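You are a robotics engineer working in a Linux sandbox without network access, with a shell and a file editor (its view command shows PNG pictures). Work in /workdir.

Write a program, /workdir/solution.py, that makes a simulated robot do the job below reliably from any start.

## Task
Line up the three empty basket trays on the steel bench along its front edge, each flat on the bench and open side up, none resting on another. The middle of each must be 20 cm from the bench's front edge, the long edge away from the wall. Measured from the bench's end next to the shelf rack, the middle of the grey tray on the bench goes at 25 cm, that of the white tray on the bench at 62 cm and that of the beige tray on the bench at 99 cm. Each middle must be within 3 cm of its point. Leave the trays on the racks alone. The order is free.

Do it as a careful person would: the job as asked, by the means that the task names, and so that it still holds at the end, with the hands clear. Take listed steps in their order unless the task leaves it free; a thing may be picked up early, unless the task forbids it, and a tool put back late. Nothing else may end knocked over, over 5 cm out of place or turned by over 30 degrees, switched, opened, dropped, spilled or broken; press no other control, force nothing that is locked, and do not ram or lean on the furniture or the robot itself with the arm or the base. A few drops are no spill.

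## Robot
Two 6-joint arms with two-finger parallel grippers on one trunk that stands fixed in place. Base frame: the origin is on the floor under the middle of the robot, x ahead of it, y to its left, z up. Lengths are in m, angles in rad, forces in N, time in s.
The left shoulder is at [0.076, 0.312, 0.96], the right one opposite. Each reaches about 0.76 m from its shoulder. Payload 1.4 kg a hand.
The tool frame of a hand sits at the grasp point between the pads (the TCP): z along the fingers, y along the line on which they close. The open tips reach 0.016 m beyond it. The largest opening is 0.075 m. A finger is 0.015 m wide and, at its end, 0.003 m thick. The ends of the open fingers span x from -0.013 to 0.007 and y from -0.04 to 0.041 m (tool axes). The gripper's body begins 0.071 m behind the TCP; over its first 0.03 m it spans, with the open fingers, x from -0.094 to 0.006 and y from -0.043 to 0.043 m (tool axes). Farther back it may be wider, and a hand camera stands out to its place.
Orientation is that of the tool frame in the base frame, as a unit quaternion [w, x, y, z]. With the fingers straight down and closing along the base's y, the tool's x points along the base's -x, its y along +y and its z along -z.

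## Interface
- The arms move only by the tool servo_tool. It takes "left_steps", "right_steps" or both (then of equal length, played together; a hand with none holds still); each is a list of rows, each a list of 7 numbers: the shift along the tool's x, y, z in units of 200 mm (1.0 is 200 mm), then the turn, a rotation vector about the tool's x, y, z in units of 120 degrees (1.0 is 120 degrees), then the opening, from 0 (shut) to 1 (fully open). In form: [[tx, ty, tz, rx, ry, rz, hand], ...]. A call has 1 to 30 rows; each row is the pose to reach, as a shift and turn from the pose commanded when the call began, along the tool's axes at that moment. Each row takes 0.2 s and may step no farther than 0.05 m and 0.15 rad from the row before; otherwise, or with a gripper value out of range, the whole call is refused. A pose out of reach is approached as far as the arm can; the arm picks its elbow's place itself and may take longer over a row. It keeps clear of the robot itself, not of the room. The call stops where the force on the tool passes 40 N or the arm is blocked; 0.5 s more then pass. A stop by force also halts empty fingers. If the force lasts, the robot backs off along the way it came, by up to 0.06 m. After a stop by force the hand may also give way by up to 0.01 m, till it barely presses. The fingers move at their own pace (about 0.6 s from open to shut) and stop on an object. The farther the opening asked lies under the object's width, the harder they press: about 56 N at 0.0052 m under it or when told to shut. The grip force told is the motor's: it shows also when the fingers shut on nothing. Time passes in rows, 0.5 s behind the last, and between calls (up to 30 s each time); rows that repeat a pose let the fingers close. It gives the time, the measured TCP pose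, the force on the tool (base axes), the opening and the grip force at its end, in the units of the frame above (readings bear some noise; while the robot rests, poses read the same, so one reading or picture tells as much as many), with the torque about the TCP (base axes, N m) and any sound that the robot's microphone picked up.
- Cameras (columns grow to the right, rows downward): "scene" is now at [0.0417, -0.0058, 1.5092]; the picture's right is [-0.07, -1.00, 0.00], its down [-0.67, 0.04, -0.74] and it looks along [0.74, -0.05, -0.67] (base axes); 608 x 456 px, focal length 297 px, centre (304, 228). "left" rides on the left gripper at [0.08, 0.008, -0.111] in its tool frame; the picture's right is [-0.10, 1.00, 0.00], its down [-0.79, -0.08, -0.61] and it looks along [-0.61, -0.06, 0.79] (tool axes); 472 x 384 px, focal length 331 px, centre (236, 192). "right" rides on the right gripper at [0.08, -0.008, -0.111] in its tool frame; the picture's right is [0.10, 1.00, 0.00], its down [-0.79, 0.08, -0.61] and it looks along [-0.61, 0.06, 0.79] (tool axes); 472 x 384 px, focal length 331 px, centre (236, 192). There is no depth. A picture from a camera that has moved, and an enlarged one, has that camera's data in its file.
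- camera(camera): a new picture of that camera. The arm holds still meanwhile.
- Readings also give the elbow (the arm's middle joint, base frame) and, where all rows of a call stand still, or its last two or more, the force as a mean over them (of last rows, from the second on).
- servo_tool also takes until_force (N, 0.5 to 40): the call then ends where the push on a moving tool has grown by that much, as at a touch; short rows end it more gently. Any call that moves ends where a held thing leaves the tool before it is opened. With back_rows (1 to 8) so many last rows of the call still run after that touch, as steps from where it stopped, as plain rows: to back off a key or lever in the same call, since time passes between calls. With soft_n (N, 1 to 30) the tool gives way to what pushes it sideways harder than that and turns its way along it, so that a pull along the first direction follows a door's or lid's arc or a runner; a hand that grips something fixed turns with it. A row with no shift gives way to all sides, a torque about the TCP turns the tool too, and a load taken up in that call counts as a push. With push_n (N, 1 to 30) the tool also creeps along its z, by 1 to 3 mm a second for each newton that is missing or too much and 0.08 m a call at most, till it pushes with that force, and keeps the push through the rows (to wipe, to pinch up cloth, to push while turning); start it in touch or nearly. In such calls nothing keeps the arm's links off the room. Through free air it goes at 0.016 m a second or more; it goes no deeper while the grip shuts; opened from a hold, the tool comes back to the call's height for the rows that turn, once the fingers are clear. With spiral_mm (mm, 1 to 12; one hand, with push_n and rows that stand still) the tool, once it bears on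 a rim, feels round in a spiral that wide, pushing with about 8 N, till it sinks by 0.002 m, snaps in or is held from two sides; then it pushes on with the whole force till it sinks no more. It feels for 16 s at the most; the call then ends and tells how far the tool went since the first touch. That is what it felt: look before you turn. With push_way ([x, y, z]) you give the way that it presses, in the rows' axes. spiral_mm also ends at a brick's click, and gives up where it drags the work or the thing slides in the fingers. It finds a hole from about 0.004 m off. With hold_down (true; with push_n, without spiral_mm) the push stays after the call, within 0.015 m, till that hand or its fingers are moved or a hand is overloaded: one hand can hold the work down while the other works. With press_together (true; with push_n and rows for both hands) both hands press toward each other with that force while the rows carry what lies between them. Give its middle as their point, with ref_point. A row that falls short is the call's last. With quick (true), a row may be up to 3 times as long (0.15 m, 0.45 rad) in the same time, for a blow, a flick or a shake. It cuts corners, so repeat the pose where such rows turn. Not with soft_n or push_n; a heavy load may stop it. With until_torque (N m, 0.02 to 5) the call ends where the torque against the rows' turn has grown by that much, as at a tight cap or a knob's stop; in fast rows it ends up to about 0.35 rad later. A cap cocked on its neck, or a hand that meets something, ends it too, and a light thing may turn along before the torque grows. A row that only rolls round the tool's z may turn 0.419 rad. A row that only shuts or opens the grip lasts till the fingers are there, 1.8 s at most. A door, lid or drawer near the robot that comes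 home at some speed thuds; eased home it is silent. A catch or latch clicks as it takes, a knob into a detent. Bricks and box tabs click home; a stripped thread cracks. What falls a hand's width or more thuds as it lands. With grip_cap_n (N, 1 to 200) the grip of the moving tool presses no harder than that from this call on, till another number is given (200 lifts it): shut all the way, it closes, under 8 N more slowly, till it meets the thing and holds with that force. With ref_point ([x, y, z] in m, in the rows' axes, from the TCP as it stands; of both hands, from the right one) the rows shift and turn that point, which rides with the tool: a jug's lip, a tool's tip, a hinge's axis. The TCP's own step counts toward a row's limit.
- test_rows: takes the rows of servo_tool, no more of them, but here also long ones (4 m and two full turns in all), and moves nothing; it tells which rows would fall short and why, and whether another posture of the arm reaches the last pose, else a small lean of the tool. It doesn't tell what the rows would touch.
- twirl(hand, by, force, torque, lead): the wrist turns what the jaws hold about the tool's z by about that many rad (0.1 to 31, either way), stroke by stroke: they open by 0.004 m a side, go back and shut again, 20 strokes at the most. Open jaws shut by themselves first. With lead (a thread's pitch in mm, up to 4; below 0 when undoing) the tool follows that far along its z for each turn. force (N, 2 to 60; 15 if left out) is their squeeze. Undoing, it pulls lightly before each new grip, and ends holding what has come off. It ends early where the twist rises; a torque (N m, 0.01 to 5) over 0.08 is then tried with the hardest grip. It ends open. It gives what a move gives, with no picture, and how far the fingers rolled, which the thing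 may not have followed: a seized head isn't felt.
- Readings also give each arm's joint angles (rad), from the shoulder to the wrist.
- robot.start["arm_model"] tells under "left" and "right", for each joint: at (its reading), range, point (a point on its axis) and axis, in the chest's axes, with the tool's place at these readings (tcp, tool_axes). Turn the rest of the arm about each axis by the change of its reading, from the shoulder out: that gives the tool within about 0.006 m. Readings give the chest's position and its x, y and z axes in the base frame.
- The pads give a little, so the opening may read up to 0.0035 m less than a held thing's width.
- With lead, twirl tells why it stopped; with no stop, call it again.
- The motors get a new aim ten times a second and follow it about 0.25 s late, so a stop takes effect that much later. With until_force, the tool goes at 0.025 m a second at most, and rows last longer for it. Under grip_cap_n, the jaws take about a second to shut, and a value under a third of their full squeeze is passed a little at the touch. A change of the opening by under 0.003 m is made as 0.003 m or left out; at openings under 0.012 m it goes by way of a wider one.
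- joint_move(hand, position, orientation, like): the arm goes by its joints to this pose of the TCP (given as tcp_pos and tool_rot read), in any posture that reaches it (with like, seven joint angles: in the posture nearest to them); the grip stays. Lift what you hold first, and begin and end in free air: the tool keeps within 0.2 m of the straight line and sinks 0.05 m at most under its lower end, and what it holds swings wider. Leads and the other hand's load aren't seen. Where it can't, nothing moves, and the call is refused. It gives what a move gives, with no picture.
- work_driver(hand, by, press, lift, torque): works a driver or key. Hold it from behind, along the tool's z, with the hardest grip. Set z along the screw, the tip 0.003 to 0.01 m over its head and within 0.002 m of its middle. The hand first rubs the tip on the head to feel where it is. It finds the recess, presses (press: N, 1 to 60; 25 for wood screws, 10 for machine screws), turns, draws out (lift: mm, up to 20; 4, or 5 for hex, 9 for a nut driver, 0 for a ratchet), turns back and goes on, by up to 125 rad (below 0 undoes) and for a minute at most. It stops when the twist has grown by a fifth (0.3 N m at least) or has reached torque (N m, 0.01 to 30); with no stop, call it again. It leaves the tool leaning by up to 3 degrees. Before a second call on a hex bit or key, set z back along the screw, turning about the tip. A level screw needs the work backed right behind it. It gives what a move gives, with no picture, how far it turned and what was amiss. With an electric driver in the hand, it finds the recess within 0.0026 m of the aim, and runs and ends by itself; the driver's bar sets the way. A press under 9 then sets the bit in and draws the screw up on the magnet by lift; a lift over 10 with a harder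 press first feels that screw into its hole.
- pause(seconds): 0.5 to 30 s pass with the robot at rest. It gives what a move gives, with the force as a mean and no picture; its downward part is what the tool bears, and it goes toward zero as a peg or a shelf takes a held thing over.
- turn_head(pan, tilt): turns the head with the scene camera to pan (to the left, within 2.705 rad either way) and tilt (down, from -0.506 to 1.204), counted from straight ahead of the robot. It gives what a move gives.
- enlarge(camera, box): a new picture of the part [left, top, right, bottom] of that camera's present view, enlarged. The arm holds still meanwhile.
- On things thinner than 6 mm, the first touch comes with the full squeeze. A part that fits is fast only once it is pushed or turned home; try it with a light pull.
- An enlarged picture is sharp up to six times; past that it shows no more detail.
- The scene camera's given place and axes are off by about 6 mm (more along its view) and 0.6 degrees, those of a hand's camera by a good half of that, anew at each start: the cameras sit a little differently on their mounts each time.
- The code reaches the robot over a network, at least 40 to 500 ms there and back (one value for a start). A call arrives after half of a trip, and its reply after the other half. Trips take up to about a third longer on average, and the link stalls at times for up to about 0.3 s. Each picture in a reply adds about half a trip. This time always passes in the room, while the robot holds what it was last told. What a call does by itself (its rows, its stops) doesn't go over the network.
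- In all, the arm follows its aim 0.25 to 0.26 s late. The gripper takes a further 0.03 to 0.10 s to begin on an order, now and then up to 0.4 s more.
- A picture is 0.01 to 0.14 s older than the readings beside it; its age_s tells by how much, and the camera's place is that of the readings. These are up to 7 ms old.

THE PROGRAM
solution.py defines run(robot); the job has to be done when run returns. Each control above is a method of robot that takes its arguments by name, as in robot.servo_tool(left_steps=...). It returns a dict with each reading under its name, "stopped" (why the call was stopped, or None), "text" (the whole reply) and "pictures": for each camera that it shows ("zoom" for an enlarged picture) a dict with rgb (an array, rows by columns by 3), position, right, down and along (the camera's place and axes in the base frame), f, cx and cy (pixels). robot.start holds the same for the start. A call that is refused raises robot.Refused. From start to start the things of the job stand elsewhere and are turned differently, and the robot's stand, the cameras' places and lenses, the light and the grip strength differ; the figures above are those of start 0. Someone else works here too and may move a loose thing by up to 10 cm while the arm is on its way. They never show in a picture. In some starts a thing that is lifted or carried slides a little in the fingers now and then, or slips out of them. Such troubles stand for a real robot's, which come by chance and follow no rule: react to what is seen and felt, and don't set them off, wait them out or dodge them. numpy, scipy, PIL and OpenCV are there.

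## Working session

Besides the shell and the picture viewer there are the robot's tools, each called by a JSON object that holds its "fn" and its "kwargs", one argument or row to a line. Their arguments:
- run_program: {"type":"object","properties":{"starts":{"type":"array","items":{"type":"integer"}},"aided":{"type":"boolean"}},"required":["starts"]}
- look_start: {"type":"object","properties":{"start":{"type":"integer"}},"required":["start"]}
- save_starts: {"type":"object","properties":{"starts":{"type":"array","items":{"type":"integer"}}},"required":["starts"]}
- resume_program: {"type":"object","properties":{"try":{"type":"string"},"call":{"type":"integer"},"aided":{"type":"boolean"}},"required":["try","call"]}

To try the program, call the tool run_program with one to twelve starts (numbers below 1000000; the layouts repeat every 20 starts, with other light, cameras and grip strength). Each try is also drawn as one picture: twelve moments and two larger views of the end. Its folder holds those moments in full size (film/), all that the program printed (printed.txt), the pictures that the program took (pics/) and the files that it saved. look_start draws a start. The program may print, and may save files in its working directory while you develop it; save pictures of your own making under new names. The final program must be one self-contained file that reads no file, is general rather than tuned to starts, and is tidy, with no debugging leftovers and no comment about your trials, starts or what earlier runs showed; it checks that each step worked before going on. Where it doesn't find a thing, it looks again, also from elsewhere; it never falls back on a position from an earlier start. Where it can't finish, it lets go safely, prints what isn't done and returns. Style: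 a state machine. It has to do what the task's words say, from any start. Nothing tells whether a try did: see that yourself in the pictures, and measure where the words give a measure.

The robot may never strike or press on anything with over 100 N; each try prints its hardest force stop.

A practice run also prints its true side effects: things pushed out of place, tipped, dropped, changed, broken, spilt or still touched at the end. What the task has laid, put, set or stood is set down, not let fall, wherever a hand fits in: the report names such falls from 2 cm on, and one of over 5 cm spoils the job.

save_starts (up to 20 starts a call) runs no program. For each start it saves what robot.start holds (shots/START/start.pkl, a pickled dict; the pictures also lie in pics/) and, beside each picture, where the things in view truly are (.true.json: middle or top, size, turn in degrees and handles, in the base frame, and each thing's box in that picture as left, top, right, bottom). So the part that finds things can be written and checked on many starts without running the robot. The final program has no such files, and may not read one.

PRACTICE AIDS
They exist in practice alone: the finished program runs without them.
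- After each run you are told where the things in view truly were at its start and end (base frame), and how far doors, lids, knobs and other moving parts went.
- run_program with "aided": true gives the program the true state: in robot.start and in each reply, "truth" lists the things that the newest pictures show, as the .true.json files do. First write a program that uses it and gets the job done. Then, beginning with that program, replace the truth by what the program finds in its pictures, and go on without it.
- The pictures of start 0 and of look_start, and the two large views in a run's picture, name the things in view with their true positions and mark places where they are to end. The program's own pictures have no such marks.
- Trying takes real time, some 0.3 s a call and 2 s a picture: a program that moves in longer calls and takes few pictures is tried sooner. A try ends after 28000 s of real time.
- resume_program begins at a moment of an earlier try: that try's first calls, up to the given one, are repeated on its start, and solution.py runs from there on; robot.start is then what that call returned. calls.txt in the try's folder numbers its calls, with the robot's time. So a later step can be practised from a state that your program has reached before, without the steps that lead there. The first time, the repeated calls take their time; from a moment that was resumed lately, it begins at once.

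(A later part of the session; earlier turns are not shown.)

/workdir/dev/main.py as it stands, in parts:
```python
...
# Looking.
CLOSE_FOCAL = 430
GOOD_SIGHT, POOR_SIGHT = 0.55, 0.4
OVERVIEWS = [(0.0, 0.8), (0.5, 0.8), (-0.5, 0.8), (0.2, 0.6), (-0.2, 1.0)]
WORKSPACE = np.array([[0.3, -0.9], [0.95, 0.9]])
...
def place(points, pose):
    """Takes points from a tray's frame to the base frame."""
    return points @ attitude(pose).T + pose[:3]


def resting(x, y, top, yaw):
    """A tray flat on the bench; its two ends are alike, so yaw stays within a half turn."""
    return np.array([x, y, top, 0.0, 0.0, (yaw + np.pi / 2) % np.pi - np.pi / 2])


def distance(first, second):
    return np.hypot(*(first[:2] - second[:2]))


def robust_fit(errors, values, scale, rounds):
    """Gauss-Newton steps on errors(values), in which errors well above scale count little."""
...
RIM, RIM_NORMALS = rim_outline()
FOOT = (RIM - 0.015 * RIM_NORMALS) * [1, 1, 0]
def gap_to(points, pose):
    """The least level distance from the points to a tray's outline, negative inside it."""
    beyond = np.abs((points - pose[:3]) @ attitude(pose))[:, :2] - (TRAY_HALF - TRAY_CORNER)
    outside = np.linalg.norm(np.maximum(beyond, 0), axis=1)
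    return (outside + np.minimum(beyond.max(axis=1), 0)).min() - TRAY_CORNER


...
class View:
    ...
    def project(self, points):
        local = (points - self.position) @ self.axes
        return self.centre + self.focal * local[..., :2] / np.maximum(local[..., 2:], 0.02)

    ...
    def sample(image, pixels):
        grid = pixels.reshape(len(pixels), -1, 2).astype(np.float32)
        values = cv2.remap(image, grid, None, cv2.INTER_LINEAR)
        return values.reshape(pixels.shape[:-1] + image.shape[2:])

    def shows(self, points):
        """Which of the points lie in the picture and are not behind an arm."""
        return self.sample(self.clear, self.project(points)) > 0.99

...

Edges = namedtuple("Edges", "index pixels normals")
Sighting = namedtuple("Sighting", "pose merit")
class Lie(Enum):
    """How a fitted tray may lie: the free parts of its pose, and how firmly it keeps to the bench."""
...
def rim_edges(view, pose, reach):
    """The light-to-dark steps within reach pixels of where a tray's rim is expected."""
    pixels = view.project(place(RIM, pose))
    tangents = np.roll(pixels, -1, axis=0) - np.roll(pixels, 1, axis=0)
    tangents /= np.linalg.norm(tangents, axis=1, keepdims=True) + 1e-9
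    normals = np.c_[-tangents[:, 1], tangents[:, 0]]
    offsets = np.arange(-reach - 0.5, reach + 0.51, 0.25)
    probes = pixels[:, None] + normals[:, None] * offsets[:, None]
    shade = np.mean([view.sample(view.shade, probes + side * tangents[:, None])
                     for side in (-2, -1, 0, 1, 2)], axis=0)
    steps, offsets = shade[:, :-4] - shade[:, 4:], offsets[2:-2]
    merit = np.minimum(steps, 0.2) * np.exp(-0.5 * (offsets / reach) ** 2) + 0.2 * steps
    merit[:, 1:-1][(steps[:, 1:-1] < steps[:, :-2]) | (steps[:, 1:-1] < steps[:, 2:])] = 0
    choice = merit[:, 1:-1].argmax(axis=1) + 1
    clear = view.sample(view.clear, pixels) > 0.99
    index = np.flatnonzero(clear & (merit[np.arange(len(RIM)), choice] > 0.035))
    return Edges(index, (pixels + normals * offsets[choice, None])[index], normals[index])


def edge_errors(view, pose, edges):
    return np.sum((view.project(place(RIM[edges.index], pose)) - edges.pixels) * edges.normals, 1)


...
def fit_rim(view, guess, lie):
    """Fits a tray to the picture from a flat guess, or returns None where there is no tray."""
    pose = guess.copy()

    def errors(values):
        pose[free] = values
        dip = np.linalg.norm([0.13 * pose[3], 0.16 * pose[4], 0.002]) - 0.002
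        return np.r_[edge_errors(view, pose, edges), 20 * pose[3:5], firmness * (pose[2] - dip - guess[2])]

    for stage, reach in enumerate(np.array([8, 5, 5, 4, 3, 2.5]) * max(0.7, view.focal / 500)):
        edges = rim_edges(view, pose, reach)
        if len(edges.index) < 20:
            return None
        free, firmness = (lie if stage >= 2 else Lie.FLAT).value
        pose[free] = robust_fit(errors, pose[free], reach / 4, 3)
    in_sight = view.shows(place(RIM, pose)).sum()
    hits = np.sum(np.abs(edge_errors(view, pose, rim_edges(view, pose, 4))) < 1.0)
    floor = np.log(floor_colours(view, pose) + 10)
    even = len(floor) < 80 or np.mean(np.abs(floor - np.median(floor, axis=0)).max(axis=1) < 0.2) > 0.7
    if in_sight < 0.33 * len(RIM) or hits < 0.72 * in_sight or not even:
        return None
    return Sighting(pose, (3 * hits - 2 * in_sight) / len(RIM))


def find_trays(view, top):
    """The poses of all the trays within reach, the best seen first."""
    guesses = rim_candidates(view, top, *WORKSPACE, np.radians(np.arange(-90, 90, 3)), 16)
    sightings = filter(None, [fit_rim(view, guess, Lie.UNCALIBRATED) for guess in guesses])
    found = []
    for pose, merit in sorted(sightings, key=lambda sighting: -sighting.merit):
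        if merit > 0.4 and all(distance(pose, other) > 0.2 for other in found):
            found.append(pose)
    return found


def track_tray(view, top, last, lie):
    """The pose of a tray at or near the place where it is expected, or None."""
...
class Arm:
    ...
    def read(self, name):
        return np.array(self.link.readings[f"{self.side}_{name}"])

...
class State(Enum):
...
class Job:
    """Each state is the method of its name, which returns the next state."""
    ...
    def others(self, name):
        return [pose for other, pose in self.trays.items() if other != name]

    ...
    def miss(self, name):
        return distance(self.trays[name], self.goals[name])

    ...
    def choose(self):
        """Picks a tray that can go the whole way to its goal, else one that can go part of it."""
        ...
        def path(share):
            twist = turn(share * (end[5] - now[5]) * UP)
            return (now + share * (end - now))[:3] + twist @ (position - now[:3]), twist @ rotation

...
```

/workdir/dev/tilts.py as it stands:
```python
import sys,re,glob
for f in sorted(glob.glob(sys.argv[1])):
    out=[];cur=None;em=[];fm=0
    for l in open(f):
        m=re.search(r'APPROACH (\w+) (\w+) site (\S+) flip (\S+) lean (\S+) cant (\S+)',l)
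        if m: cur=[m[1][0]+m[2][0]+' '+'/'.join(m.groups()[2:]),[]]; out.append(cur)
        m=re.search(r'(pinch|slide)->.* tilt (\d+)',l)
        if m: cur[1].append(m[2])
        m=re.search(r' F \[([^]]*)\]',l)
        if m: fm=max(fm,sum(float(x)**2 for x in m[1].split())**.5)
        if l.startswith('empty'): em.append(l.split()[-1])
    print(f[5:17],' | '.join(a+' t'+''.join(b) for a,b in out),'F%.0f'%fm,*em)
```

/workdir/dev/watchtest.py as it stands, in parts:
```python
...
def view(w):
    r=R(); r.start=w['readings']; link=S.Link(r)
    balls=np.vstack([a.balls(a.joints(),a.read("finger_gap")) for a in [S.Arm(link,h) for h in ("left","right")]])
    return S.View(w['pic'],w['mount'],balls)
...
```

{"fn": "run_program", "kwargs": {
  "starts": [17,15,18,6,10,1],
  "aided": true
}}

```text
start 17: the program ran to its end; ended at 153 s after 85 calls; force stops 0; side effects: none; picture: runs/009_start17/film.png
truly, at the start (base frame, m): basket tray middle [0.602, 0.394, 0.978], turned 5.0 degrees; stocking bench top top [0.773, -0.227, 0.94], turned -90.0 degrees; basket tray middle [0.563, -0.458, 0.978], turned -5.0 degrees; basket tray middle [0.601, -0.003, 0.978], turned 0.0 degrees
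truly, at the end (base frame, m): basket tray middle [0.519, 0.365, 0.978], turned -1.0 degrees; stocking bench top top [0.773, -0.227, 0.94], turned -90.0 degrees; basket tray middle [0.516, -0.372, 0.978], turned 1.0 degrees; basket tray middle [0.52, -0.001, 0.978], turned 0.0 degrees
truly, parts that move: top drawer unit drawer slides from 0 (shut) to 465 (open) mm: 0 at the start, 0 to 0 on the way, 0 at the end
Done: the grey tray is 0.4 cm from its place.
Done: the white tray is 0.1 cm from its place.
Done: the beige tray is 0.5 cm from its place.

start 15: the program ran to its end; ended at 145 s after 85 calls; force stops 0; side effects: none; picture: runs/009_start15/film.png
truly, at the start (base frame, m): basket tray middle [0.602, 0.451, 0.978], turned 5.0 degrees; stocking bench top top [0.773, -0.227, 0.94], turned -90.0 degrees; basket tray middle [0.599, -0.391, 0.978], turned -5.0 degrees; basket tray middle [0.593, 0.003, 0.978], turned 0.0 degrees
truly, at the end (base frame, m): basket tray middle [0.518, 0.367, 0.978], turned 0.0 degrees; stocking bench top top [0.773, -0.227, 0.94], turned -90.0 degrees; basket tray middle [0.519, -0.365, 0.978], turned 2.0 degrees; basket tray middle [0.516, 0.007, 0.978], turned 1.0 degrees
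truly, parts that move: top drawer unit drawer slides from 0 (shut) to 465 (open) mm: 0 at the start, 0 to 0 on the way, 0 at the end
Done: the grey tray is 0.3 cm from its place.
Done: the white tray is 0.8 cm from its place.
Done: the beige tray is 0.6 cm from its place.

start 18: the program ran to its end; ended at 125 s after 82 calls; force stops 0; side effects: none; picture: runs/009_start18/film.png
truly, at the start (base frame, m): basket tray middle [0.554, 0.287, 0.978], turned 5.0 degrees; stocking bench top top [0.773, -0.377, 0.94], turned -90.0 degrees; basket tray middle [0.606, -0.471, 0.978], turned -5.0 degrees; basket tray middle [0.597, -0.129, 0.978], turned 0.0 degrees
truly, at the end (base frame, m): basket tray middle [0.516, 0.223, 0.978], turned 0.0 degrees; stocking bench top top [0.773, -0.377, 0.94], turned -90.0 degrees; basket tray middle [0.52, -0.522, 0.978], turned -1.0 degrees; basket tray middle [0.518, -0.151, 0.978], turned -1.0 degrees
truly, parts that move: top drawer unit drawer slides from 0 (shut) to 465 (open) mm: 0 at the start, 0 to 0 on the way, 0 at the end; second drawer unit drawer slides from 0 (shut) to 465 (open) mm: 0 at the start, 0 to 0 on the way, 0 at the end
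Done: the grey tray is 0.6 cm from its place.
Done: the white tray is 0.2 cm from its place.
Done: the beige tray is 0.5 cm from its place.

start 6: the program ran to its end; ended at 134 s after 82 calls; force stops 0; side effects: none; picture: runs/009_start6/film.png
truly, at the start (base frame, m): basket tray middle [0.625, 0.413, 0.978], turned 5.0 degrees; stocking bench top top [0.823, -0.277, 0.94], turned -90.0 degrees; basket tray middle [0.666, -0.374, 0.978], turned -5.0 degrees; basket tray middle [0.644, -0.037, 0.978], turned 0.0 degrees
truly, at the end (base frame, m): basket tray middle [0.567, 0.322, 0.978], turned 0.0 degrees; stocking bench top top [0.823, -0.277, 0.94], turned -90.0 degrees; basket tray middle [0.567, -0.423, 0.978], turned 1.0 degrees; basket tray middle [0.57, -0.054, 0.978], turned -1.0 degrees
truly, parts that move: top drawer unit drawer slides from 0 (shut) to 465 (open) mm: 0 at the start, 0 to 0 on the way, 0 at the end
Done: the grey tray is 0.5 cm from its place.
Done: the white tray is 0.4 cm from its place.
Done: the beige tray is 0.8 cm from its place.

start 10: the program ran to its end; ended at 134 s after 72 calls; force stops 0; side effects: none; picture: runs/009_start10/film.png
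truly, at the start (base frame, m): basket tray middle [0.582, 0.175, 0.978], turned 5.0 degrees; stocking bench top top [0.773, -0.377, 0.94], turned -90.0 degrees; basket tray middle [0.548, -0.604, 0.978], turned -5.0 degrees; basket tray middle [0.592, -0.162, 0.978], turned 0.0 degrees
truly, at the end (base frame, m): basket tray middle [0.52, 0.214, 0.978], turned -1.0 degrees; stocking bench top top [0.773, -0.377, 0.94], turned -90.0 degrees; basket tray middle [0.521, -0.52, 0.978], turned 0.0 degrees; basket tray middle [0.519, -0.148, 0.978], turned 0.0 degrees
truly, parts that move: top drawer unit drawer slides from 0 (shut) to 465 (open) mm: 0 at the start, 0 to 0 on the way, 0 at the end
Done: the grey tray is 0.5 cm from its place.
Done: the white tray is 0.2 cm from its place.
Done: the beige tray is 0.3 cm from its place.

start 1: the program ran to its end; ended at 139 s after 81 calls; force stops 0; side effects: none; picture: runs/009_start1/film.png
truly, at the start (base frame, m): basket tray middle [0.58, 0.311, 0.978], turned 5.0 degrees; stocking bench top top [0.773, -0.377, 0.94], turned -90.0 degrees; basket tray middle [0.601, -0.557, 0.978], turned -5.0 degrees; basket tray middle [0.624, -0.133, 0.978], turned 0.0 degrees
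truly, at the end (base frame, m): basket tray middle [0.516, 0.215, 0.978], turned -1.0 degrees; stocking bench top top [0.773, -0.377, 0.94], turned -90.0 degrees; basket tray middle [0.52, -0.516, 0.978], turned 1.0 degrees; basket tray middle [0.515, -0.143, 0.978], turned 1.0 degrees
truly, parts that move: top drawer unit drawer slides from 0 (shut) to 465 (open) mm: 0 at the start, 0 to 0 on the way, 0 at the end; second drawer unit drawer slides from 0 (shut) to 465 (open) mm: 0 at the start, 0 to 0 on the way, 0 at the end
Done: the grey tray is 0.5 cm from its place.
Done: the white tray is 0.8 cm from its place.
Done: the beige tray is 0.3 cm from its place.
```

{"fn": "run_program", "kwargs": {
  "starts": [100,101,102,103,104,105,106,107,108,109,110,111],
  "aided": true
}}

```text
start 100: the program ran to its end; ended at 156 s after 82 calls; force stops 0; side effects: none; picture: runs/010_start100/film.png
truly, at the start (base frame, m): basket tray middle [0.576, 0.53, 0.978], turned 5.0 degrees; stocking bench top top [0.773, -0.127, 0.94], turned -90.0 degrees; basket tray middle [0.573, -0.341, 0.978], turned -5.0 degrees; basket tray middle [0.626, 0.084, 0.978], turned 0.0 degrees
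truly, at the end (base frame, m): basket tray middle [0.517, 0.466, 0.978], turned 0.0 degrees; stocking bench top top [0.773, -0.127, 0.94], turned -90.0 degrees; basket tray middle [0.52, -0.273, 0.978], turned 0.0 degrees; basket tray middle [0.519, 0.101, 0.978], turned 1.0 degrees
truly, parts that move: top drawer unit drawer slides from 0 (shut) to 465 (open) mm: 0 at the start, 0 to 0 on the way, 0 at the end
Done: the grey tray is 0.4 cm from its place.
Done: the white tray is 0.3 cm from its place.
Done: the beige tray is 0.3 cm from its place.

start 101: the program ran to its end; ended at 131 s after 81 calls; force stops 0; side effects: none; picture: runs/010_start101/film.png
truly, at the start (base frame, m): basket tray middle [0.58, 0.311, 0.978], turned 5.0 degrees; stocking bench top top [0.773, -0.377, 0.94], turned -90.0 degrees; basket tray middle [0.601, -0.557, 0.978], turned -5.0 degrees; basket tray middle [0.624, -0.133, 0.978], turned 0.0 degrees
truly, at the end (base frame, m): basket tray middle [0.518, 0.216, 0.978], turned -1.0 degrees; stocking bench top top [0.773, -0.377, 0.94], turned -90.0 degrees; basket tray middle [0.518, -0.515, 0.978], turned 1.0 degrees; basket tray middle [0.516, -0.144, 0.978], turned 1.0 degrees
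truly, parts that move: top drawer unit drawer slides from 0 (shut) to 465 (open) mm: 0 at the start, 0 to 0 on the way, 0 at the end; second drawer unit drawer slides from 0 (shut) to 465 (open) mm: 0 at the start, 0 to 0 on the way, 0 at the end
Done: the grey tray is 0.4 cm from its place.
Done: the white tray is 0.8 cm from its place.
Done: the beige tray is 0.4 cm from its place.

start 102: the program ran to its end; ended at 136 s after 82 calls; force stops 0; side effects: none; picture: runs/010_start102/film.png
truly, at the start (base frame, m): basket tray middle [0.6, 0.486, 0.978], turned 5.0 degrees; stocking bench top top [0.773, -0.127, 0.94], turned -90.0 degrees; basket tray middle [0.598, -0.297, 0.978], turned -5.0 degrees; basket tray middle [0.622, 0.113, 0.978], turned 0.0 degrees
truly, at the end (base frame, m): basket tray middle [0.515, 0.463, 0.978], turned -1.0 degrees; stocking bench top top [0.773, -0.127, 0.94], turned -90.0 degrees; basket tray middle [0.517, -0.272, 0.978], turned 0.0 degrees; basket tray middle [0.521, 0.098, 0.978], turned 0.0 degrees
truly, parts that move: top drawer unit drawer slides from 0 (shut) to 465 (open) mm: 0 at the start, 0 to 0 on the way, 0 at the end
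Done: the grey tray is 0.6 cm from its place.
Done: the white tray is 0.2 cm from its place.
Done: the beige tray is 0.4 cm from its place.

start 103: the program ran to its end; ended at 138 s after 84 calls; force stops 0; side effects: none; picture: runs/010_start103/film.png
truly, at the start (base frame, m): basket tray middle [0.595, 0.328, 0.978], turned 5.0 degrees; stocking bench top top [0.773, -0.327, 0.94], turned -90.0 degrees; basket tray middle [0.58, -0.42, 0.978], turned -5.0 degrees; basket tray middle [0.614, -0.096, 0.978], turned 0.0 degrees
truly, at the end (base frame, m): basket tray middle [0.52, 0.266, 0.978], turned -1.0 degrees; stocking bench top top [0.773, -0.327, 0.94], turned -90.0 degrees; basket tray middle [0.52, -0.471, 0.978], turned -1.0 degrees; basket tray middle [0.522, -0.101, 0.978], turned 0.0 degrees
truly, parts that move: top drawer unit drawer slides from 0 (shut) to 465 (open) mm: 0 at the start, 0 to 0 on the way, 0 at the end
Done: the grey tray is 0.3 cm from its place.
Done: the white tray is 0.3 cm from its place.
Done: the beige tray is 0.3 cm from its place.

start 104: the program ran to its end; ended at 154 s after 82 calls; force stops 0; side effects: none; picture: runs/010_start104/film.png
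truly, at the start (base frame, m): basket tray middle [0.609, 0.384, 0.978], turned 5.0 degrees; stocking bench top top [0.773, -0.277, 0.94], turned -90.0 degrees; basket tray middle [0.604, -0.401, 0.978], turned -5.0 degrees; basket tray middle [0.619, -0.059, 0.978], turned 0.0 degrees
truly, at the end (base frame, m): basket tray middle [0.518, 0.313, 0.978], turned -1.0 degrees; stocking bench top top [0.773, -0.277, 0.94], turned -90.0 degrees; basket tray middle [0.52, -0.419, 0.978], turned 1.0 degrees; basket tray middle [0.525, -0.055, 0.978], turned -2.0 degrees
truly, parts that move: top drawer unit drawer slides from 0 (shut) to 465 (open) mm: 0 at the start, 0 to 0 on the way, 0 at the end
Done: the grey tray is 0.5 cm from its place.
Done: the white tray is 0.6 cm from its place.
Done: the beige tray is 0.6 cm from its place.

start 105: the program ran to its end; ended at 122 s after 76 calls; force stops 0; side effects: none; picture: runs/010_start105/film.png
truly, at the start (base frame, m): basket tray middle [0.561, 0.291, 0.978], turned 5.0 degrees; stocking bench top top [0.773, -0.377, 0.94], turned -90.0 degrees; basket tray middle [0.605, -0.574, 0.978], turned -5.0 degrees; basket tray middle [0.623, -0.138, 0.978], turned 0.0 degrees
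truly, at the end (base frame, m): basket tray middle [0.517, 0.223, 0.978], turned 1.0 degrees; stocking bench top top [0.773, -0.377, 0.94], turned -90.0 degrees; basket tray middle [0.525, -0.517, 0.978], turned 0.0 degrees; basket tray middle [0.52, -0.149, 0.978], turned 0.0 degrees
truly, parts that move: top drawer unit drawer slides from 0 (shut) to 465 (open) mm: 0 at the start, 0 to 0 on the way, 0 at the end
Done: the grey tray is 0.5 cm from its place.
Done: the white tray is 0.0 cm from its place.
Done: the beige tray is 0.5 cm from its place.

start 106: the program ran to its end; ended at 165 s after 82 calls; force stops 0; side effects: none; picture: runs/010_start106/film.png
truly, at the start (base frame, m): basket tray middle [0.625, 0.413, 0.978], turned 5.0 degrees; stocking bench top top [0.823, -0.277, 0.94], turned -90.0 degrees; basket tray middle [0.666, -0.374, 0.978], turned -5.0 degrees; basket tray middle [0.644, -0.037, 0.978], turned 0.0 degrees
truly, at the end (base frame, m): basket tray middle [0.566, 0.321, 0.978], turned 0.0 degrees; stocking bench top top [0.823, -0.277, 0.94], turned -90.0 degrees; basket tray middle [0.568, -0.421, 0.978], turned 1.0 degrees; basket tray middle [0.57, -0.054, 0.978], turned -1.0 degrees
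truly, parts that move: top drawer unit drawer slides from 0 (shut) to 465 (open) mm: 0 at the start, 0 to 0 on the way, 0 at the end
Done: the grey tray is 0.5 cm from its place.
Done: the white tray is 0.4 cm from its place.
Done: the beige tray is 0.8 cm from its place.

start 107: the program ran to its end; ended at 157 s after 84 calls; force stops 0; side effects: none; picture: runs/010_start107/film.png
truly, at the start (base frame, m): basket tray middle [0.56, 0.334, 0.978], turned 5.0 degrees; stocking bench top top [0.773, -0.327, 0.94], turned -90.0 degrees; basket tray middle [0.601, -0.476, 0.978], turned -5.0 degrees; basket tray middle [0.621, -0.097, 0.978], turned 0.0 degrees
truly, at the end (base frame, m): basket tray middle [0.52, 0.27, 0.978], turned 0.0 degrees; stocking bench top top [0.773, -0.327, 0.94], turned -90.0 degrees; basket tray middle [0.514, -0.463, 0.978], turned 2.0 degrees; basket tray middle [0.517, -0.098, 0.978], turned 1.0 degrees
truly, parts that move: top drawer unit drawer slides from 0 (shut) to 465 (open) mm: 0 at the start, 0 to 0 on the way, 0 at the end; second drawer unit drawer slides from 0 (shut) to 465 (open) mm: 0 at the start, 0 to 0 on the way, 0 at the end
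Done: the grey tray is 0.2 cm from its place.
Done: the white tray is 0.4 cm from its place.
Done: the beige tray is 0.9 cm from its place.

start 108: the program ran to its end; ended at 158 s after 80 calls; force stops 0; side effects: none; picture: runs/010_start108/film.png
truly, at the start (base frame, m): basket tray middle [0.601, 0.332, 0.978], turned 5.0 degrees; stocking bench top top [0.773, -0.327, 0.94], turned -90.0 degrees; basket tray middle [0.618, -0.52, 0.978], turned -5.0 degrees; basket tray middle [0.614, -0.091, 0.978], turned 0.0 degrees
truly, at the end (base frame, m): basket tray middle [0.523, 0.272, 0.978], turned 1.0 degrees; stocking bench top top [0.773, -0.327, 0.94], turned -90.0 degrees; basket tray middle [0.523, -0.469, 0.978], turned 0.0 degrees; basket tray middle [0.52, -0.099, 0.978], turned 1.0 degrees
truly, parts that move: top drawer unit drawer slides from 0 (shut) to 465 (open) mm: 0 at the start, 0 to 0 on the way, 0 at the end
Done: the grey tray is 0.5 cm from its place.
Done: the white tray is 0.3 cm from its place.
Done: the beige tray is 0.2 cm from its place.

start 109: the program ran to its end; ended at 135 s after 83 calls; force stops 0; side effects: none; picture: runs/010_start109/film.png
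truly, at the start (base frame, m): basket tray middle [0.629, 0.372, 0.978], turned 5.0 degrees; stocking bench top top [0.823, -0.177, 0.94], turned -90.0 degrees; basket tray middle [0.662, -0.367, 0.978], turned -5.0 degrees; basket tray middle [0.674, 0.037, 0.978], turned 0.0 degrees; top drawer unit drawer middle [0.625, 0.22, 0.753], slid to 0.0 (shut 0.0, open 0.465)
truly, at the end (base frame, m): basket tray middle [0.566, 0.415, 0.978], turned 0.0 degrees; stocking bench top top [0.823, -0.177, 0.94], turned -90.0 degrees; basket tray middle [0.569, -0.32, 0.978], turned 0.0 degrees; basket tray middle [0.571, 0.049, 0.978], turned 1.0 degrees
truly, parts that move: top drawer unit drawer slides from 0 (shut) to 465 (open) mm: 0 at the start, 0 to 0 on the way, 0 at the end; second drawer unit drawer slides from 0 (shut) to 465 (open) mm: 0 at the start, 0 to 0 on the way, 0 at the end
Done: the grey tray is 0.8 cm from its place.
Done: the white tray is 0.2 cm from its place.
Done: the beige tray is 0.2 cm from its place.

start 110: the program ran to its end; ended at 148 s after 76 calls; force stops 0; side effects: none; picture: runs/010_start110/film.png
truly, at the start (base frame, m): basket tray middle [0.582, 0.175, 0.978], turned 5.0 degrees; stocking bench top top [0.773, -0.377, 0.94], turned -90.0 degrees; basket tray middle [0.548, -0.604, 0.978], turned -5.0 degrees; basket tray middle [0.592, -0.162, 0.978], turned 0.0 degrees
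truly, at the end (base frame, m): basket tray middle [0.521, 0.215, 0.978], turned -1.0 degrees; stocking bench top top [0.773, -0.377, 0.94], turned -90.0 degrees; basket tray middle [0.519, -0.52, 0.978], turned 0.0 degrees; basket tray middle [0.52, -0.148, 0.978], turned 0.0 degrees
truly, parts that move: top drawer unit drawer slides from 0 (shut) to 465 (open) mm: 0 at the start, 0 to 0 on the way, 0 at the end
Done: the grey tray is 0.4 cm from its place.
Done: the white tray is 0.2 cm from its place.
Done: the beige tray is 0.2 cm from its place.

start 111: the program ran to its end; ended at 138 s after 82 calls; force stops 0; side effects: none; picture: runs/010_start111/film.png
truly, at the start (base frame, m): basket tray middle [0.568, 0.377, 0.978], turned 5.0 degrees; stocking bench top top [0.773, -0.277, 0.94], turned -90.0 degrees; basket tray middle [0.593, -0.473, 0.978], turned -5.0 degrees; basket tray middle [0.626, -0.061, 0.978], turned 0.0 degrees; top drawer unit drawer middle [0.575, 0.12, 0.753], slid to 0.0 (shut 0.0, open 0.465)
truly, at the end (base frame, m): basket tray middle [0.518, 0.323, 0.978], turned 1.0 degrees; stocking bench top top [0.773, -0.277, 0.94], turned -90.0 degrees; basket tray middle [0.52, -0.424, 0.978], turned 1.0 degrees; basket tray middle [0.522, -0.055, 0.978], turned -1.0 degrees
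truly, parts that move: top drawer unit drawer slides from 0 (shut) to 465 (open) mm: 0 at the start, 0 to 0 on the way, 0 at the end
At the beige tray, the rim is not in sight.
Done: the grey tray is 0.6 cm from its place.
Done: the white tray is 0.5 cm from its place.
Done: the beige tray is 0.5 cm from its place.
```

```bash
cd /workdir && ls runs/010_start111; python dev/tilts.py 'runs/010_*/trace.txt' | cut -c1-200; grep -c '!!' runs/010_*/trace.txt | grep -v ':0'; python dev/watchtest.py 'runs/0[01][90]_*/watches.pkl'
```

```text
calls.txt
film
film.png
pics
printed.txt
solution.py
trace.txt
watches.pkl
010_start100 wl 0/1/15/24 t0000 | br 0/1/15/0 t0000 | gl 0/-1/15/0 t0000 F9 0.0 0.0
010_start101 wr 0/1/15/-10 t0000 | br 0/1/15/0 t0000 | gl 0/-1/15/0 t0000 F7 0.0 0.0
010_start102 br 0/1/15/0 t0000 | wl 0/1/15/24 t1322 | gl 0/-1/15/0 t2300 F9 0.0 0.0
010_start103 br 0/1/15/0 t0001 | wr 0/-1/15/24 t0000 | gl 0/1/15/0 t0000 F7 0.0 0.0
010_start104 gl 0/1/15/0 t0000 | br 0/1/15/0 t0001 | wr 7/1/15/-10 t0101 F8 0.0 0.0
010_start105 wr 0/1/15/-10 t0000 | br 0/1/15/12 t00 | gl 0/-1/15/0 t0000 F8 0.0 0.0
010_start106 br 0/1/15/0 t0000 | wr 4/1/15/-10 t1100 | gl 0/1/15/0 t0000 F6 0.0 0.0
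010_start107 br 0/1/15/0 t0000 | gl 0/1/15/0 t0100 | wr 0/-1/15/24 t0111 F7 0.0 0.0
010_start108 wr 0/-1/15/24 t0000 | br 0/1/15/0 t0000 | gl 0/1/15/0 t00 F11 0.0 0.0
010_start109 gl 0/1/15/0 t0011 | wl -7/-1/15/-10 t0000 | br 0/1/15/0 t0000 F7 0.0 0.0
010_start110 gl 0/-1/15/-10 t01 | wr 0/1/15/-10 t1111 | br 0/1/15/12 t0000 F11 0.0 0.0
010_start111 wr 7/1/15/-10 t1211 | gl 0/1/15/0 t0000 | br 0/1/15/0 t0000 F9 0.0 0.0
runs/009_start17/watches.pkl 5 beige True [103.     0.84 179.     0.92]
runs/009_start6/watches.pkl 3 beige True [100.     0.76 194.     0.96]
runs/010_start104/watches.pkl 7 beige True [101.     0.74 196.     0.97]
runs/010_start106/watches.pkl 2 beige True [101.     0.82 189.     0.97]
runs/010_start107/watches.pkl 0 beige True [103.     0.82 208.     0.96]
runs/010_start107/watches.pkl 9 white True [71.    1.   72.    0.85]
runs/010_start109/watches.pkl 3 grey True [ 79.     0.85 159.     0.96]
runs/010_start111/watches.pkl 8 beige True [100.     0.83 204.     0.98]
runs/010_start111/watches.pkl 9 beige True [101.     0.8  173.     0.97]
runs/010_start111/watches.pkl 10 beige True [ 99.     0.81 191.     0.97]
runs/010_start111/watches.pkl 11 beige False [100.     0.59 199.     0.97]
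211 [[ 65.     0.59  61.     0.85]
 [ 71.5    0.86  66.     0.91]
 [ 90.     0.98 169.     0.97]]
```

View /workdir/dev/pair.png

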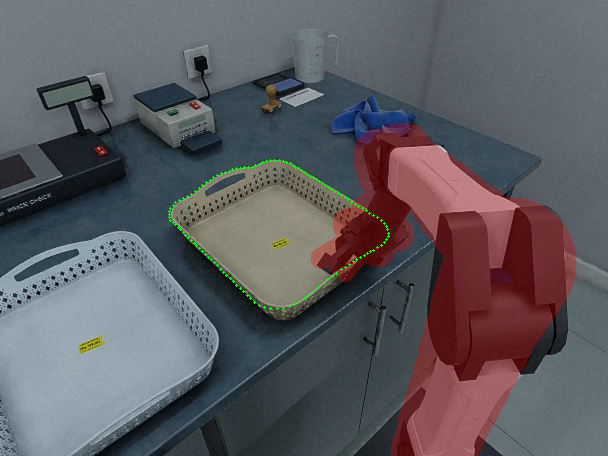

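```bash
cd /workdir && cat > dev/dbg.py <<'E'
import sys,pickle; sys.path.insert(0,'.'); sys.path.insert(0,'dev')
import numpy as np, cv2, solution as S
from watchtest import view
from PIL import Image
tiles=[]
for f,n in (('runs/010_start111/watches.pkl',11),('runs/010_start104/watches.pkl',7),('runs/009_start6/watches.pkl',3),('runs/010_start107/watches.pkl',0)):
    w=pickle.load(open(f,'rb'))[n]; v=view(w); g=w['before'][w['name']].copy()
    pose=g.copy(); free=[0,1,5]
    def errors(values):
        pose[free]=values; return S.edge_errors(v,pose,e)
    for reach in np.array([8,5,5,4,3,2.5])*0.86:
        e=S.rim_edges(v,pose,reach); pose[free]=S.robust_fit(errors,pose[free],reach/4,3)
    e=S.rim_edges(v,pose,4); r=S.edge_errors(v,pose,e)
    t=min([t for t in w['truth'] if t['name']=='basket tray'],key=lambda t:S.distance(np.array(t['centre']),pose))
    print(pose[[0,1,5]].round(3),t['centre'],t['yaw'],t['tilt'],w['top'],w['mount'].round(4)); print(' '.join('%d:%.1f'%x for x in zip(e.index,r) if abs(x[1])>0.8))
    P=v.project(S.place(S.RIM,pose)); lo=(P.min(0)-12).astype(int); 
    im=cv2.resize(v.rgb[lo[1]:lo[1]+190,lo[0]:lo[0]+250].astype(np.uint8),None,fx=3,fy=3,interpolation=cv2.INTER_CUBIC)
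    for q,x in zip(e.pixels,r): cv2.circle(im,np.round((q-lo+0.5)*3-0.5).astype(int).tolist(),1,(0,255,0) if abs(x)<1 else (255,0,0),-1)
    tiles.append(cv2.resize(im,(750,570)))
Image.fromarray(np.vstack([np.hstack(tiles[:2]),np.hstack(tiles[2:])])).save('dev/pair.png')
E
python dev/dbg.py
```

```text
[ 0.52  -0.423 -0.009] [0.52, -0.424, 0.978] 1.0 0 0.9385031061213116 [-0.0032  0.0022 -0.017  -0.0036 -0.0008  0.0058]
27:-1.7 28:-1.5 29:-1.5 30:-1.2 31:-1.2 32:-1.0 33:-1.0 34:-1.0 51:-1.0 52:-1.0 53:-1.0 54:-1.2 55:-1.2 56:-1.2 85:-1.0 86:-1.2 88:-3.0 89:-3.5 90:-3.2 91:-3.2 92:-3.0 93:-3.0 94:-2.7 95:-2.5 96:-2.5 97:-2.2 98:-2.2 99:-2.0 100:-2.0 101:-1.2 102:-1.5 103:-1.2 104:-1.0 111:-1.2 112:3.2 113:2.7 114:2.2 115:1.5
[ 0.517 -0.418 -0.007] [0.52, -0.419, 0.978] 1.0 0 0.9423363033753036 [ 0.0049 -0.0051  0.0034 -0.0029 -0.0087 -0.0134]
26:-1.5 27:-1.2 28:-1.2 29:-1.2 30:-1.2 31:-1.0 32:-1.0 55:-1.0 56:-1.0 86:-1.0 87:-1.2 88:-2.2 89:-2.7 90:-2.7 91:-2.5 92:-2.2 93:-2.5 94:-2.2 95:-2.2 96:-2.0 97:-1.7 98:-1.5 99:-1.2 100:-1.2 104:-1.0 111:-1.2 112:2.5 113:2.2 114:1.7 115:1.2 123:-3.7 125:-3.7
[ 0.569 -0.421 -0.015] [0.567, -0.423, 0.978] 1.0 0 0.93968152663047 [ 0.0044 -0.0007  0.0117  0.0068  0.007   0.0072]
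27:-1.5 28:-1.5 29:-1.5 30:-1.2 31:-1.0 32:-1.0 33:-1.0 34:-1.0 53:-1.0 54:-1.0 55:-1.0 56:-1.0 87:-1.5 88:-2.0 89:-2.5 90:-2.5 91:-2.2 92:-2.2 93:-2.0 94:-2.0 95:-2.0 96:-2.0 97:-1.5 98:-1.5 99:-1.5 100:-1.2 101:-1.2 102:-1.0 111:-1.0 112:-3.5 113:2.5 114:2.0 115:1.2
[ 0.603 -0.476 -0.11 ] [0.601, -0.476, 0.978] -5.0 0 0.9399349021718146 [-0.0002  0.001  -0.0014 -0.0039  0.007   0.    ]
1:1.0 2:1.0 3:1.0 4:1.5 11:-2.7 12:-3.0 89:-1.2 90:-1.7 91:-1.7 92:-1.7 93:-1.7 94:-1.5 95:-1.2 96:-1.2 97:-1.2 98:-1.2 99:-1.0 100:-1.0 111:-1.0 112:-3.2 113:1.7 114:1.0 115:1.0 119:-1.0 121:-1.0 122:-1.0
```

View /workdir/dev/pair.png

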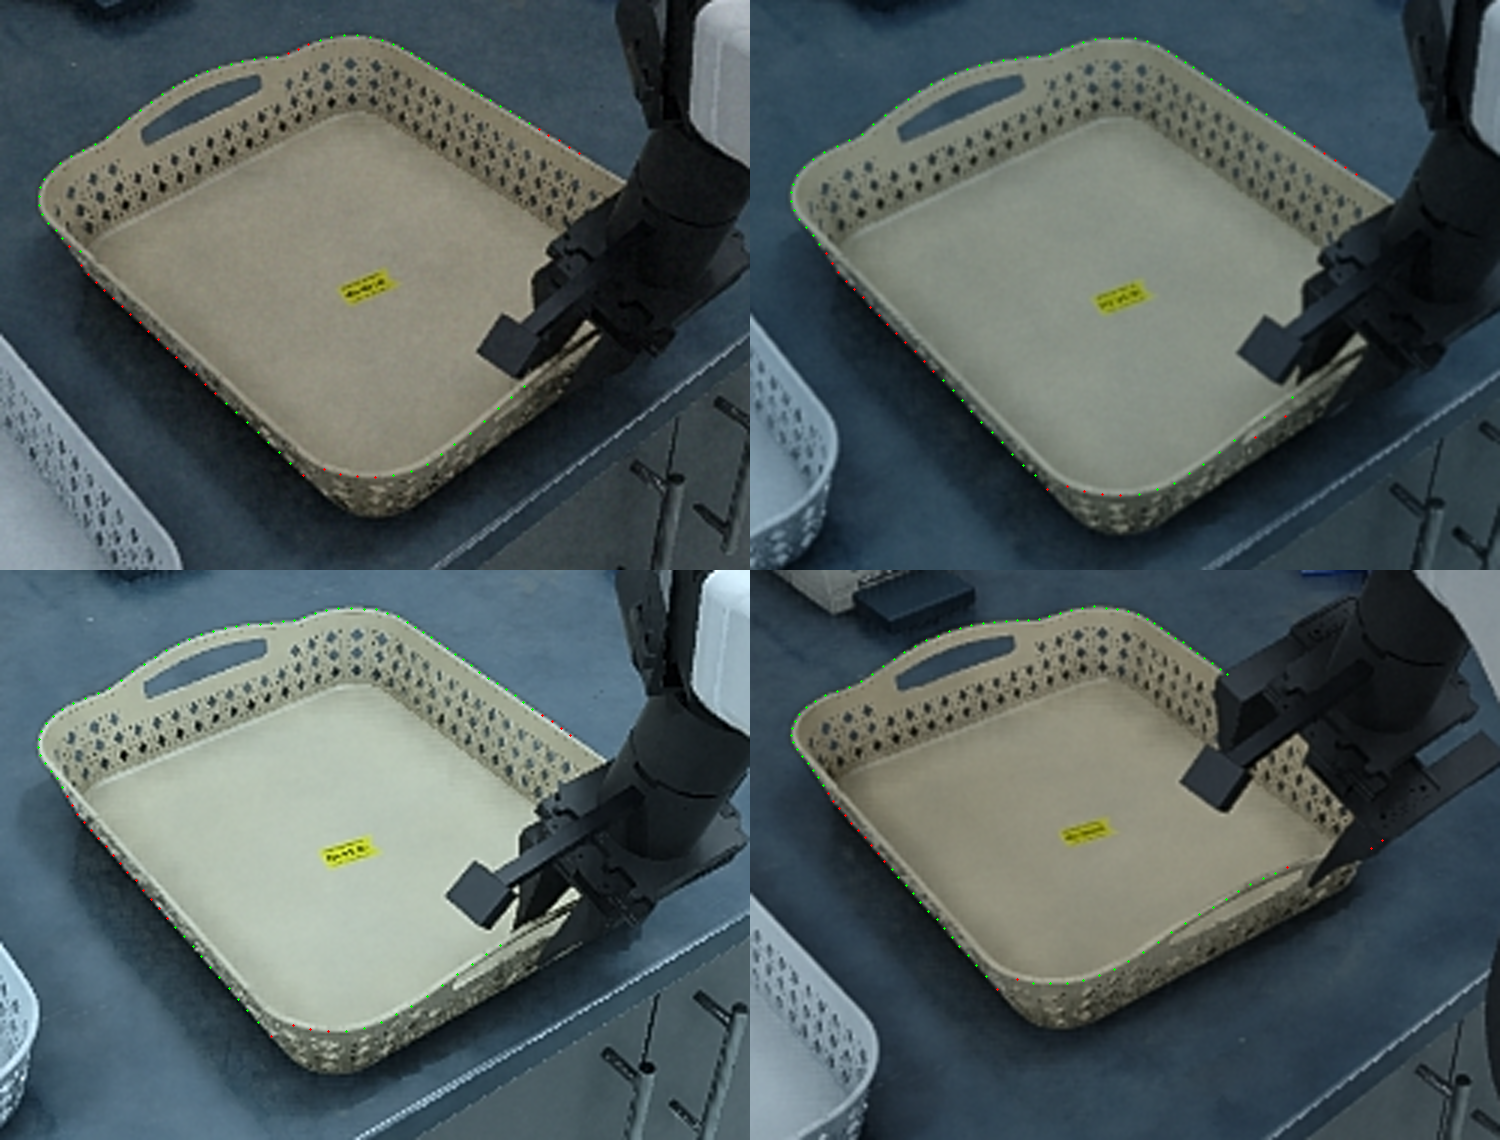

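```bash
cd /workdir && cp dev/main.py dev/main_v1.py && python - <<'E'
p='/workdir/dev/main.py'
s=open(p).read()
def rep(a,b):
    global s
    assert s.count(a)==1,(s.count(a),a)
    s=s.replace(a,b)
rep('"Edges", "index pixels normals"','"Edges", "index pixels normals sought"')
rep('''    """The light-to-dark steps within reach pixels of where a tray's rim is expected."""
''','''    """The light-to-dark steps within reach pixels of where a tray's rim is expected.

    None are sought where the wall shows as a sliver, since its foot would pass for the rim.
    """
''')
rep('''    clear = view.sample(view.clear, pixels) > 0.99
    index = np.flatnonzero(clear & (merit[np.arange(len(RIM)), choice] > 0.035))
    return Edges(index, (pixels + normals * offsets[choice, None])[index], normals[index])
''','''    wall = np.sum((view.project(place(FOOT, pose)) - pixels) * normals, axis=1)
    sought = view.shows(place(RIM, pose)) & ((wall < SLIVER[0]) | (wall > SLIVER[1]))
    index = np.flatnonzero(sought & (merit[np.arange(len(RIM)), choice] > 0.035))
    return Edges(index, (pixels + normals * offsets[choice, None])[index], normals[index], sought.sum())
''')
rep('''    in_sight = view.shows(place(RIM, pose)).sum()
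    hits = np.sum(np.abs(edge_errors(view, pose, rim_edges(view, pose, 4))) < 1.0)
''','''    edges = rim_edges(view, pose, 4)
    hits = np.sum(np.abs(edge_errors(view, pose, edges)) < 1.0)
''')
rep('''    if in_sight < 0.33 * len(RIM) or hits < 0.72 * in_sight or not even:
        return None
    return Sighting(pose, (3 * hits - 2 * in_sight) / len(RIM))
''','''    if edges.sought < 0.3 * len(RIM) or hits < 0.72 * edges.sought or not even:
        return None
    return Sighting(pose, (3 * hits - 2 * edges.sought) / len(RIM))
''')
rep('CLOSE_FOCAL = 430\n','CLOSE_FOCAL = 430\nSLIVER = (1.0, 6.0)\n')
open(p,'w').write(s)
E
cp dev/main.py solution.py
cat > dev/sliver.py <<'E'
import sys,pickle,glob; sys.path.insert(0,'.'); sys.path.insert(0,'dev')
import numpy as np, solution as S
from watchtest import view
W=[w for f in sorted(glob.glob('runs/0[01][90]_*/watches.pkl')) for w in pickle.load(open(f,'rb'))]
V=[view(w) for w in W]
for sl in ((99,100),(1,4.5),(1,6),(1.5,7),(0.5,8)):
    S.SLIVER=sl; rows=[]; miss=0
    for w,v in zip(W,V):
        f=S.fit_rim(v,S.resting(*w['before'][w['name']][:2],w['top'],w['before'][w['name']][5]),S.Lie.FLAT)
        p=S.track_tray(v,w['top'],w['before'][w['name']],S.Lie.FLAT) if f is None else f.pose
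        if p is None: miss+=1; continue
        t=min([t for t in w['truth'] if t['name']=='basket tray'],key=lambda t:S.distance(np.array(t['centre']),p))
        e=S.rim_edges(v,p,4)
        rows.append([*(1000*(p[:2]-t['centre'][:2])),np.degrees(p[5])-t['yaw'],e.sought,np.sum(np.abs(S.edge_errors(v,p,e))<1)/e.sought,w['name']=='beige'])
    r=np.array(rows); b=r[:,-1]>0
    print(sl,'miss',miss,'beige mean',r[b,:3].mean(0).round(2),'sd',r[b,:3].std(0).round(2),'all max',np.abs(r[:,:3]).max(0).round(1),'sought',np.percentile(r[:,3],[0,5]),'ratio',np.percentile(r[:,4],[0,2,10]).round(2))
E
python dev/sliver.py
```

```text
(99, 100) miss 1 beige mean [ 1.4  -1.52 -0.35] sd [1.86 2.36 0.57] all max [4.4 7.3 1.9] sought [65.   71.45] ratio [0.74 0.81 0.9 ]
(1, 4.5) miss 0 beige mean [ 1.52 -2.05 -0.14] sd [1.84 2.13 0.46] all max [4.4 7.2 2.5] sought [45.  67.5] ratio [0.72 0.8  0.91]
(1, 6) miss 0 beige mean [ 1.57 -2.2  -0.05] sd [1.83 1.98 0.25] all max [4.4 7.2 1.1] sought [44. 66.] ratio [0.84 0.9  0.94]
(1.5, 7) miss 0 beige mean [ 1.57 -2.21 -0.05] sd [1.83 1.97 0.25] all max [4.4 7.2 1. ] sought [44. 66.] ratio [0.84 0.9  0.94]
(0.5, 8) miss 0 beige mean [ 1.55 -2.23 -0.06] sd [1.82 1.97 0.25] all max [4.4 7.2 1.1] sought [42.  64.5] ratio [0.84 0.89 0.94]
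```

```bash
cd /workdir && sed -i 's/edges.sought < 0.3 \* len(RIM)/edges.sought < 0.25 * len(RIM)/' dev/main.py && cp dev/main.py solution.py && python dev/offline.py 2>&1 | cut -c1-220
```

```text
0 wide [0.85, 0.95, 0.46] bad 0.09 True top -2.2 abs 4.5 end diff None rel [-2.4 -6.6 -3.2 -3.8 -2.7 -1.1] foot [ 0.1 -0.3  0. ]
1 wide [0.83, 0.68, 0.88] bad 0 True top -1.2 abs 1.9 end diff 0.1 rel [-2.3 -4.7 -3.2 -2.7 -2.8 -1.1] foot [ 0.1 -0.2 -0. ]
2 wide [0.77, 0.92, 0.95] bad 0 True top 0.3 abs 3.4 end diff -1.3 rel [-2.5 -7.  -3.1 -4.7 -2.4 -3.1] foot [0.  0.1 0. ]
3 wide [0.97, 0.95, 0.76] bad 0 True top -3.1 abs 5.5 end diff -0.5 rel [-3.1 -4.7 -3.1 -2.  -2.6 -0.3] foot [-0.  -0.   0.2]
6 wide [0.63, 0.88, 0.88] bad 0 True top -1.7 abs 5.2 end diff -0.4 rel [-3.  -5.5 -3.3 -3.1 -2.9 -1.4] foot [ 0.1 -0.1  0.1]
9 wide [0.87, 0.92, 0.92] bad 0 True top -0.5 abs 4.6 end diff -0.7 rel [-2.6 -5.8 -3.5 -4.4 -2.7 -3.2] foot [ 0.1 -0.   0.1]
10 wide [0.84, 0.84, 0.86] bad 0 True top -1.6 abs 3.7 end diff 0.3 rel [-2.7 -4.  -3.  -1.8 -3.3  0.7] foot [-0.2  0.1  0.1]
15 wide [0.69, 0.96, 0.75] bad 0 True top -1.7 abs 4.4 end diff -0.5 rel [-2.7 -5.9 -3.1 -3.1 -2.6 -1.1] foot [ 0.1 -0.2  0. ]
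18 wide [0.96, 0.95, 0.85] bad 0 True top -1.5 abs 5.1 end diff -0.1 rel [-2.5 -4.5 -3.1 -2.1 -3.  -0.4] foot [-0.2 -0.1  0. ]
19 wide [0.85, 0.95, 0.74] bad 0 True top 0.2 abs 2.9 end diff 0.2 rel [-2.5 -5.4 -3.6 -3.8 -3.3 -2. ] foot [ 0.  -0.4  0. ]
0 [[3, 3, 3, -1], 3, 5, 4, 3, 3, 3, 3, [3, 4, 4, 4], 2, 4, 4, 5, [3, 5, 5, 3], 3] 
  nb [3, -1, [3, 10, 3, 3], -1, 3, -1, 3, -1, 3, -1, -1, -1, 2, -1, 2, -1, 2, -1, 2, -1, 2, -1, 2, -1, 2, -1, [2, -1, 2, 2], -1, 2, -1]
9 [4, 4, 4, 4, 4, [3, 3, 3, 4], 3, 4, 4, 4, 3, 3, 5, 3, 3] 
  nb [3, -1, 3, -1, 3, -1, [3, 4, 3, 3], -1, 3, -1, [4, 7, 7, 7], 3, 4, 3, 4, 3, 4, 3, 4, 3, 4, -1, 4, -1, 4, -1, 4, -1, 4, -1]
```

```bash
cd /workdir && sed -i 's/if merit > 0.4 and all/if merit > 0.3 and all/' dev/main.py && cp dev/main.py solution.py && nproc && cat > dev/plansim.py <<'E'
import sys,time,pickle,json,glob; sys.path.insert(0,'.')
import os; os.environ['OMP_NUM_THREADS']='1'; os.environ['OPENBLAS_NUM_THREADS']='1'
import numpy as np, solution as S
from multiprocessing import Pool
class R: pass
def layout(s):
    t=json.load(open(glob.glob(f'shots/{s}/pics/*scene.true.json')[0])); t=t if isinstance(t,list) else t['things']
    tr=sorted([x for x in t if x['name']=='basket tray'],key=lambda t:-t['centre'][1]); b=[x for x in t if 'bench' in x['name']][0]['top']
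    names=('grey','white','beige')
    return ({n:S.resting(*x['centre'][:2],0.94,np.radians(x['yaw'])) for n,x in zip(names,tr)},
            {n:S.resting(b[0]-0.25,b[1]+d,0.94,0) for n,d in zip(names,(0.6,0.23,-0.14))},b)
def one(seed):
    rng=np.random.default_rng(seed); s=seed%20
    r=R(); r.start=pickle.load(open(f'shots/{s}/start.pkl','rb')); job=S.Job(r)
    job.trays,job.goals,b=layout(s); when=rng.integers(3); n=0; log=[]; t0=time.time(); worst=0
    while True:
        t1=time.time(); st=job.choose(); worst=max(worst,time.time()-t1)
        if st is S.State.REPORT: break
        if st is S.State.CHOOSE: continue
        job.approaches+=1
        if n==when:
            name=job.plan.name if rng.random()<0.7 else rng.choice(list(job.trays))
            for _ in range(200):
                a=rng.uniform(0,2*np.pi); d=rng.uniform(0.05,0.1)
                p=job.trays[name]+[d*np.cos(a),d*np.sin(a),0,0,0,np.radians(rng.uniform(-20,20))]
                rim=S.place(S.RIM,p)
                if all(S.gap_to(rim,o)>0.002 for o in job.others(name)) and rim[:,0].max()<b[0]+0.17 and rim[:,1].max()<b[1]+0.85: job.trays[name]=p; break
            log.append(('moved',str(name),job.trays[name][[0,1,5]].round(3).tolist()))
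        else:
            job.trays[job.plan.name]=job.plan.end; g=job.plan.grip
            log.append((job.plan.name,round(np.degrees(g.lean)),job.miss(job.plan.name)<0.005))
        n+=1
    return seed,job.trouble,max(job.miss(k) for k in job.goals),n,worst,log,{k:v[[0,1,5]].round(3).tolist() for k,v in job.trays.items()}
if __name__=='__main__':
    with Pool() as p: res=p.map(one,range(int(sys.argv[1])))
    print('steps',np.bincount([r[3] for r in res]),'worst cpu',max(r[4] for r in res))
    bad=[r for r in res if r[1] or r[2]>0.02]; print(len(bad),'bad')
    for r in bad[:12]: print(r[0],r[1],round(r[2],3),r[5],r[6])
E
time python dev/plansim.py 600
```

```text
2
steps [  0   0   0   3 529  68] worst cpu 3.010009765625
2 bad
129 no arm has a clear way to move what is left 0.191 [('grey', 15, np.True_), ('moved', 'white', [0.75, -0.02, 0.193]), ('beige', 15, np.False_), ('beige', 15, np.False_)] {'grey': [0.573, 0.423, 0.0], 'white': [0.75, -0.02, 0.193], 'beige': [0.573, -0.367, 0.0]}
309 no arm has a clear way to move what is left 0.183 [('grey', 15, np.True_), ('moved', 'white', [0.754, 0.029, -0.177]), ('beige', 15, np.True_)] {'grey': [0.573, 0.423, 0.0], 'white': [0.754, 0.029, -0.177], 'beige': [0.573, -0.317, 0.0]}
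real	1m12.785s
user	2m22.538s
sys	0m0.226s
```

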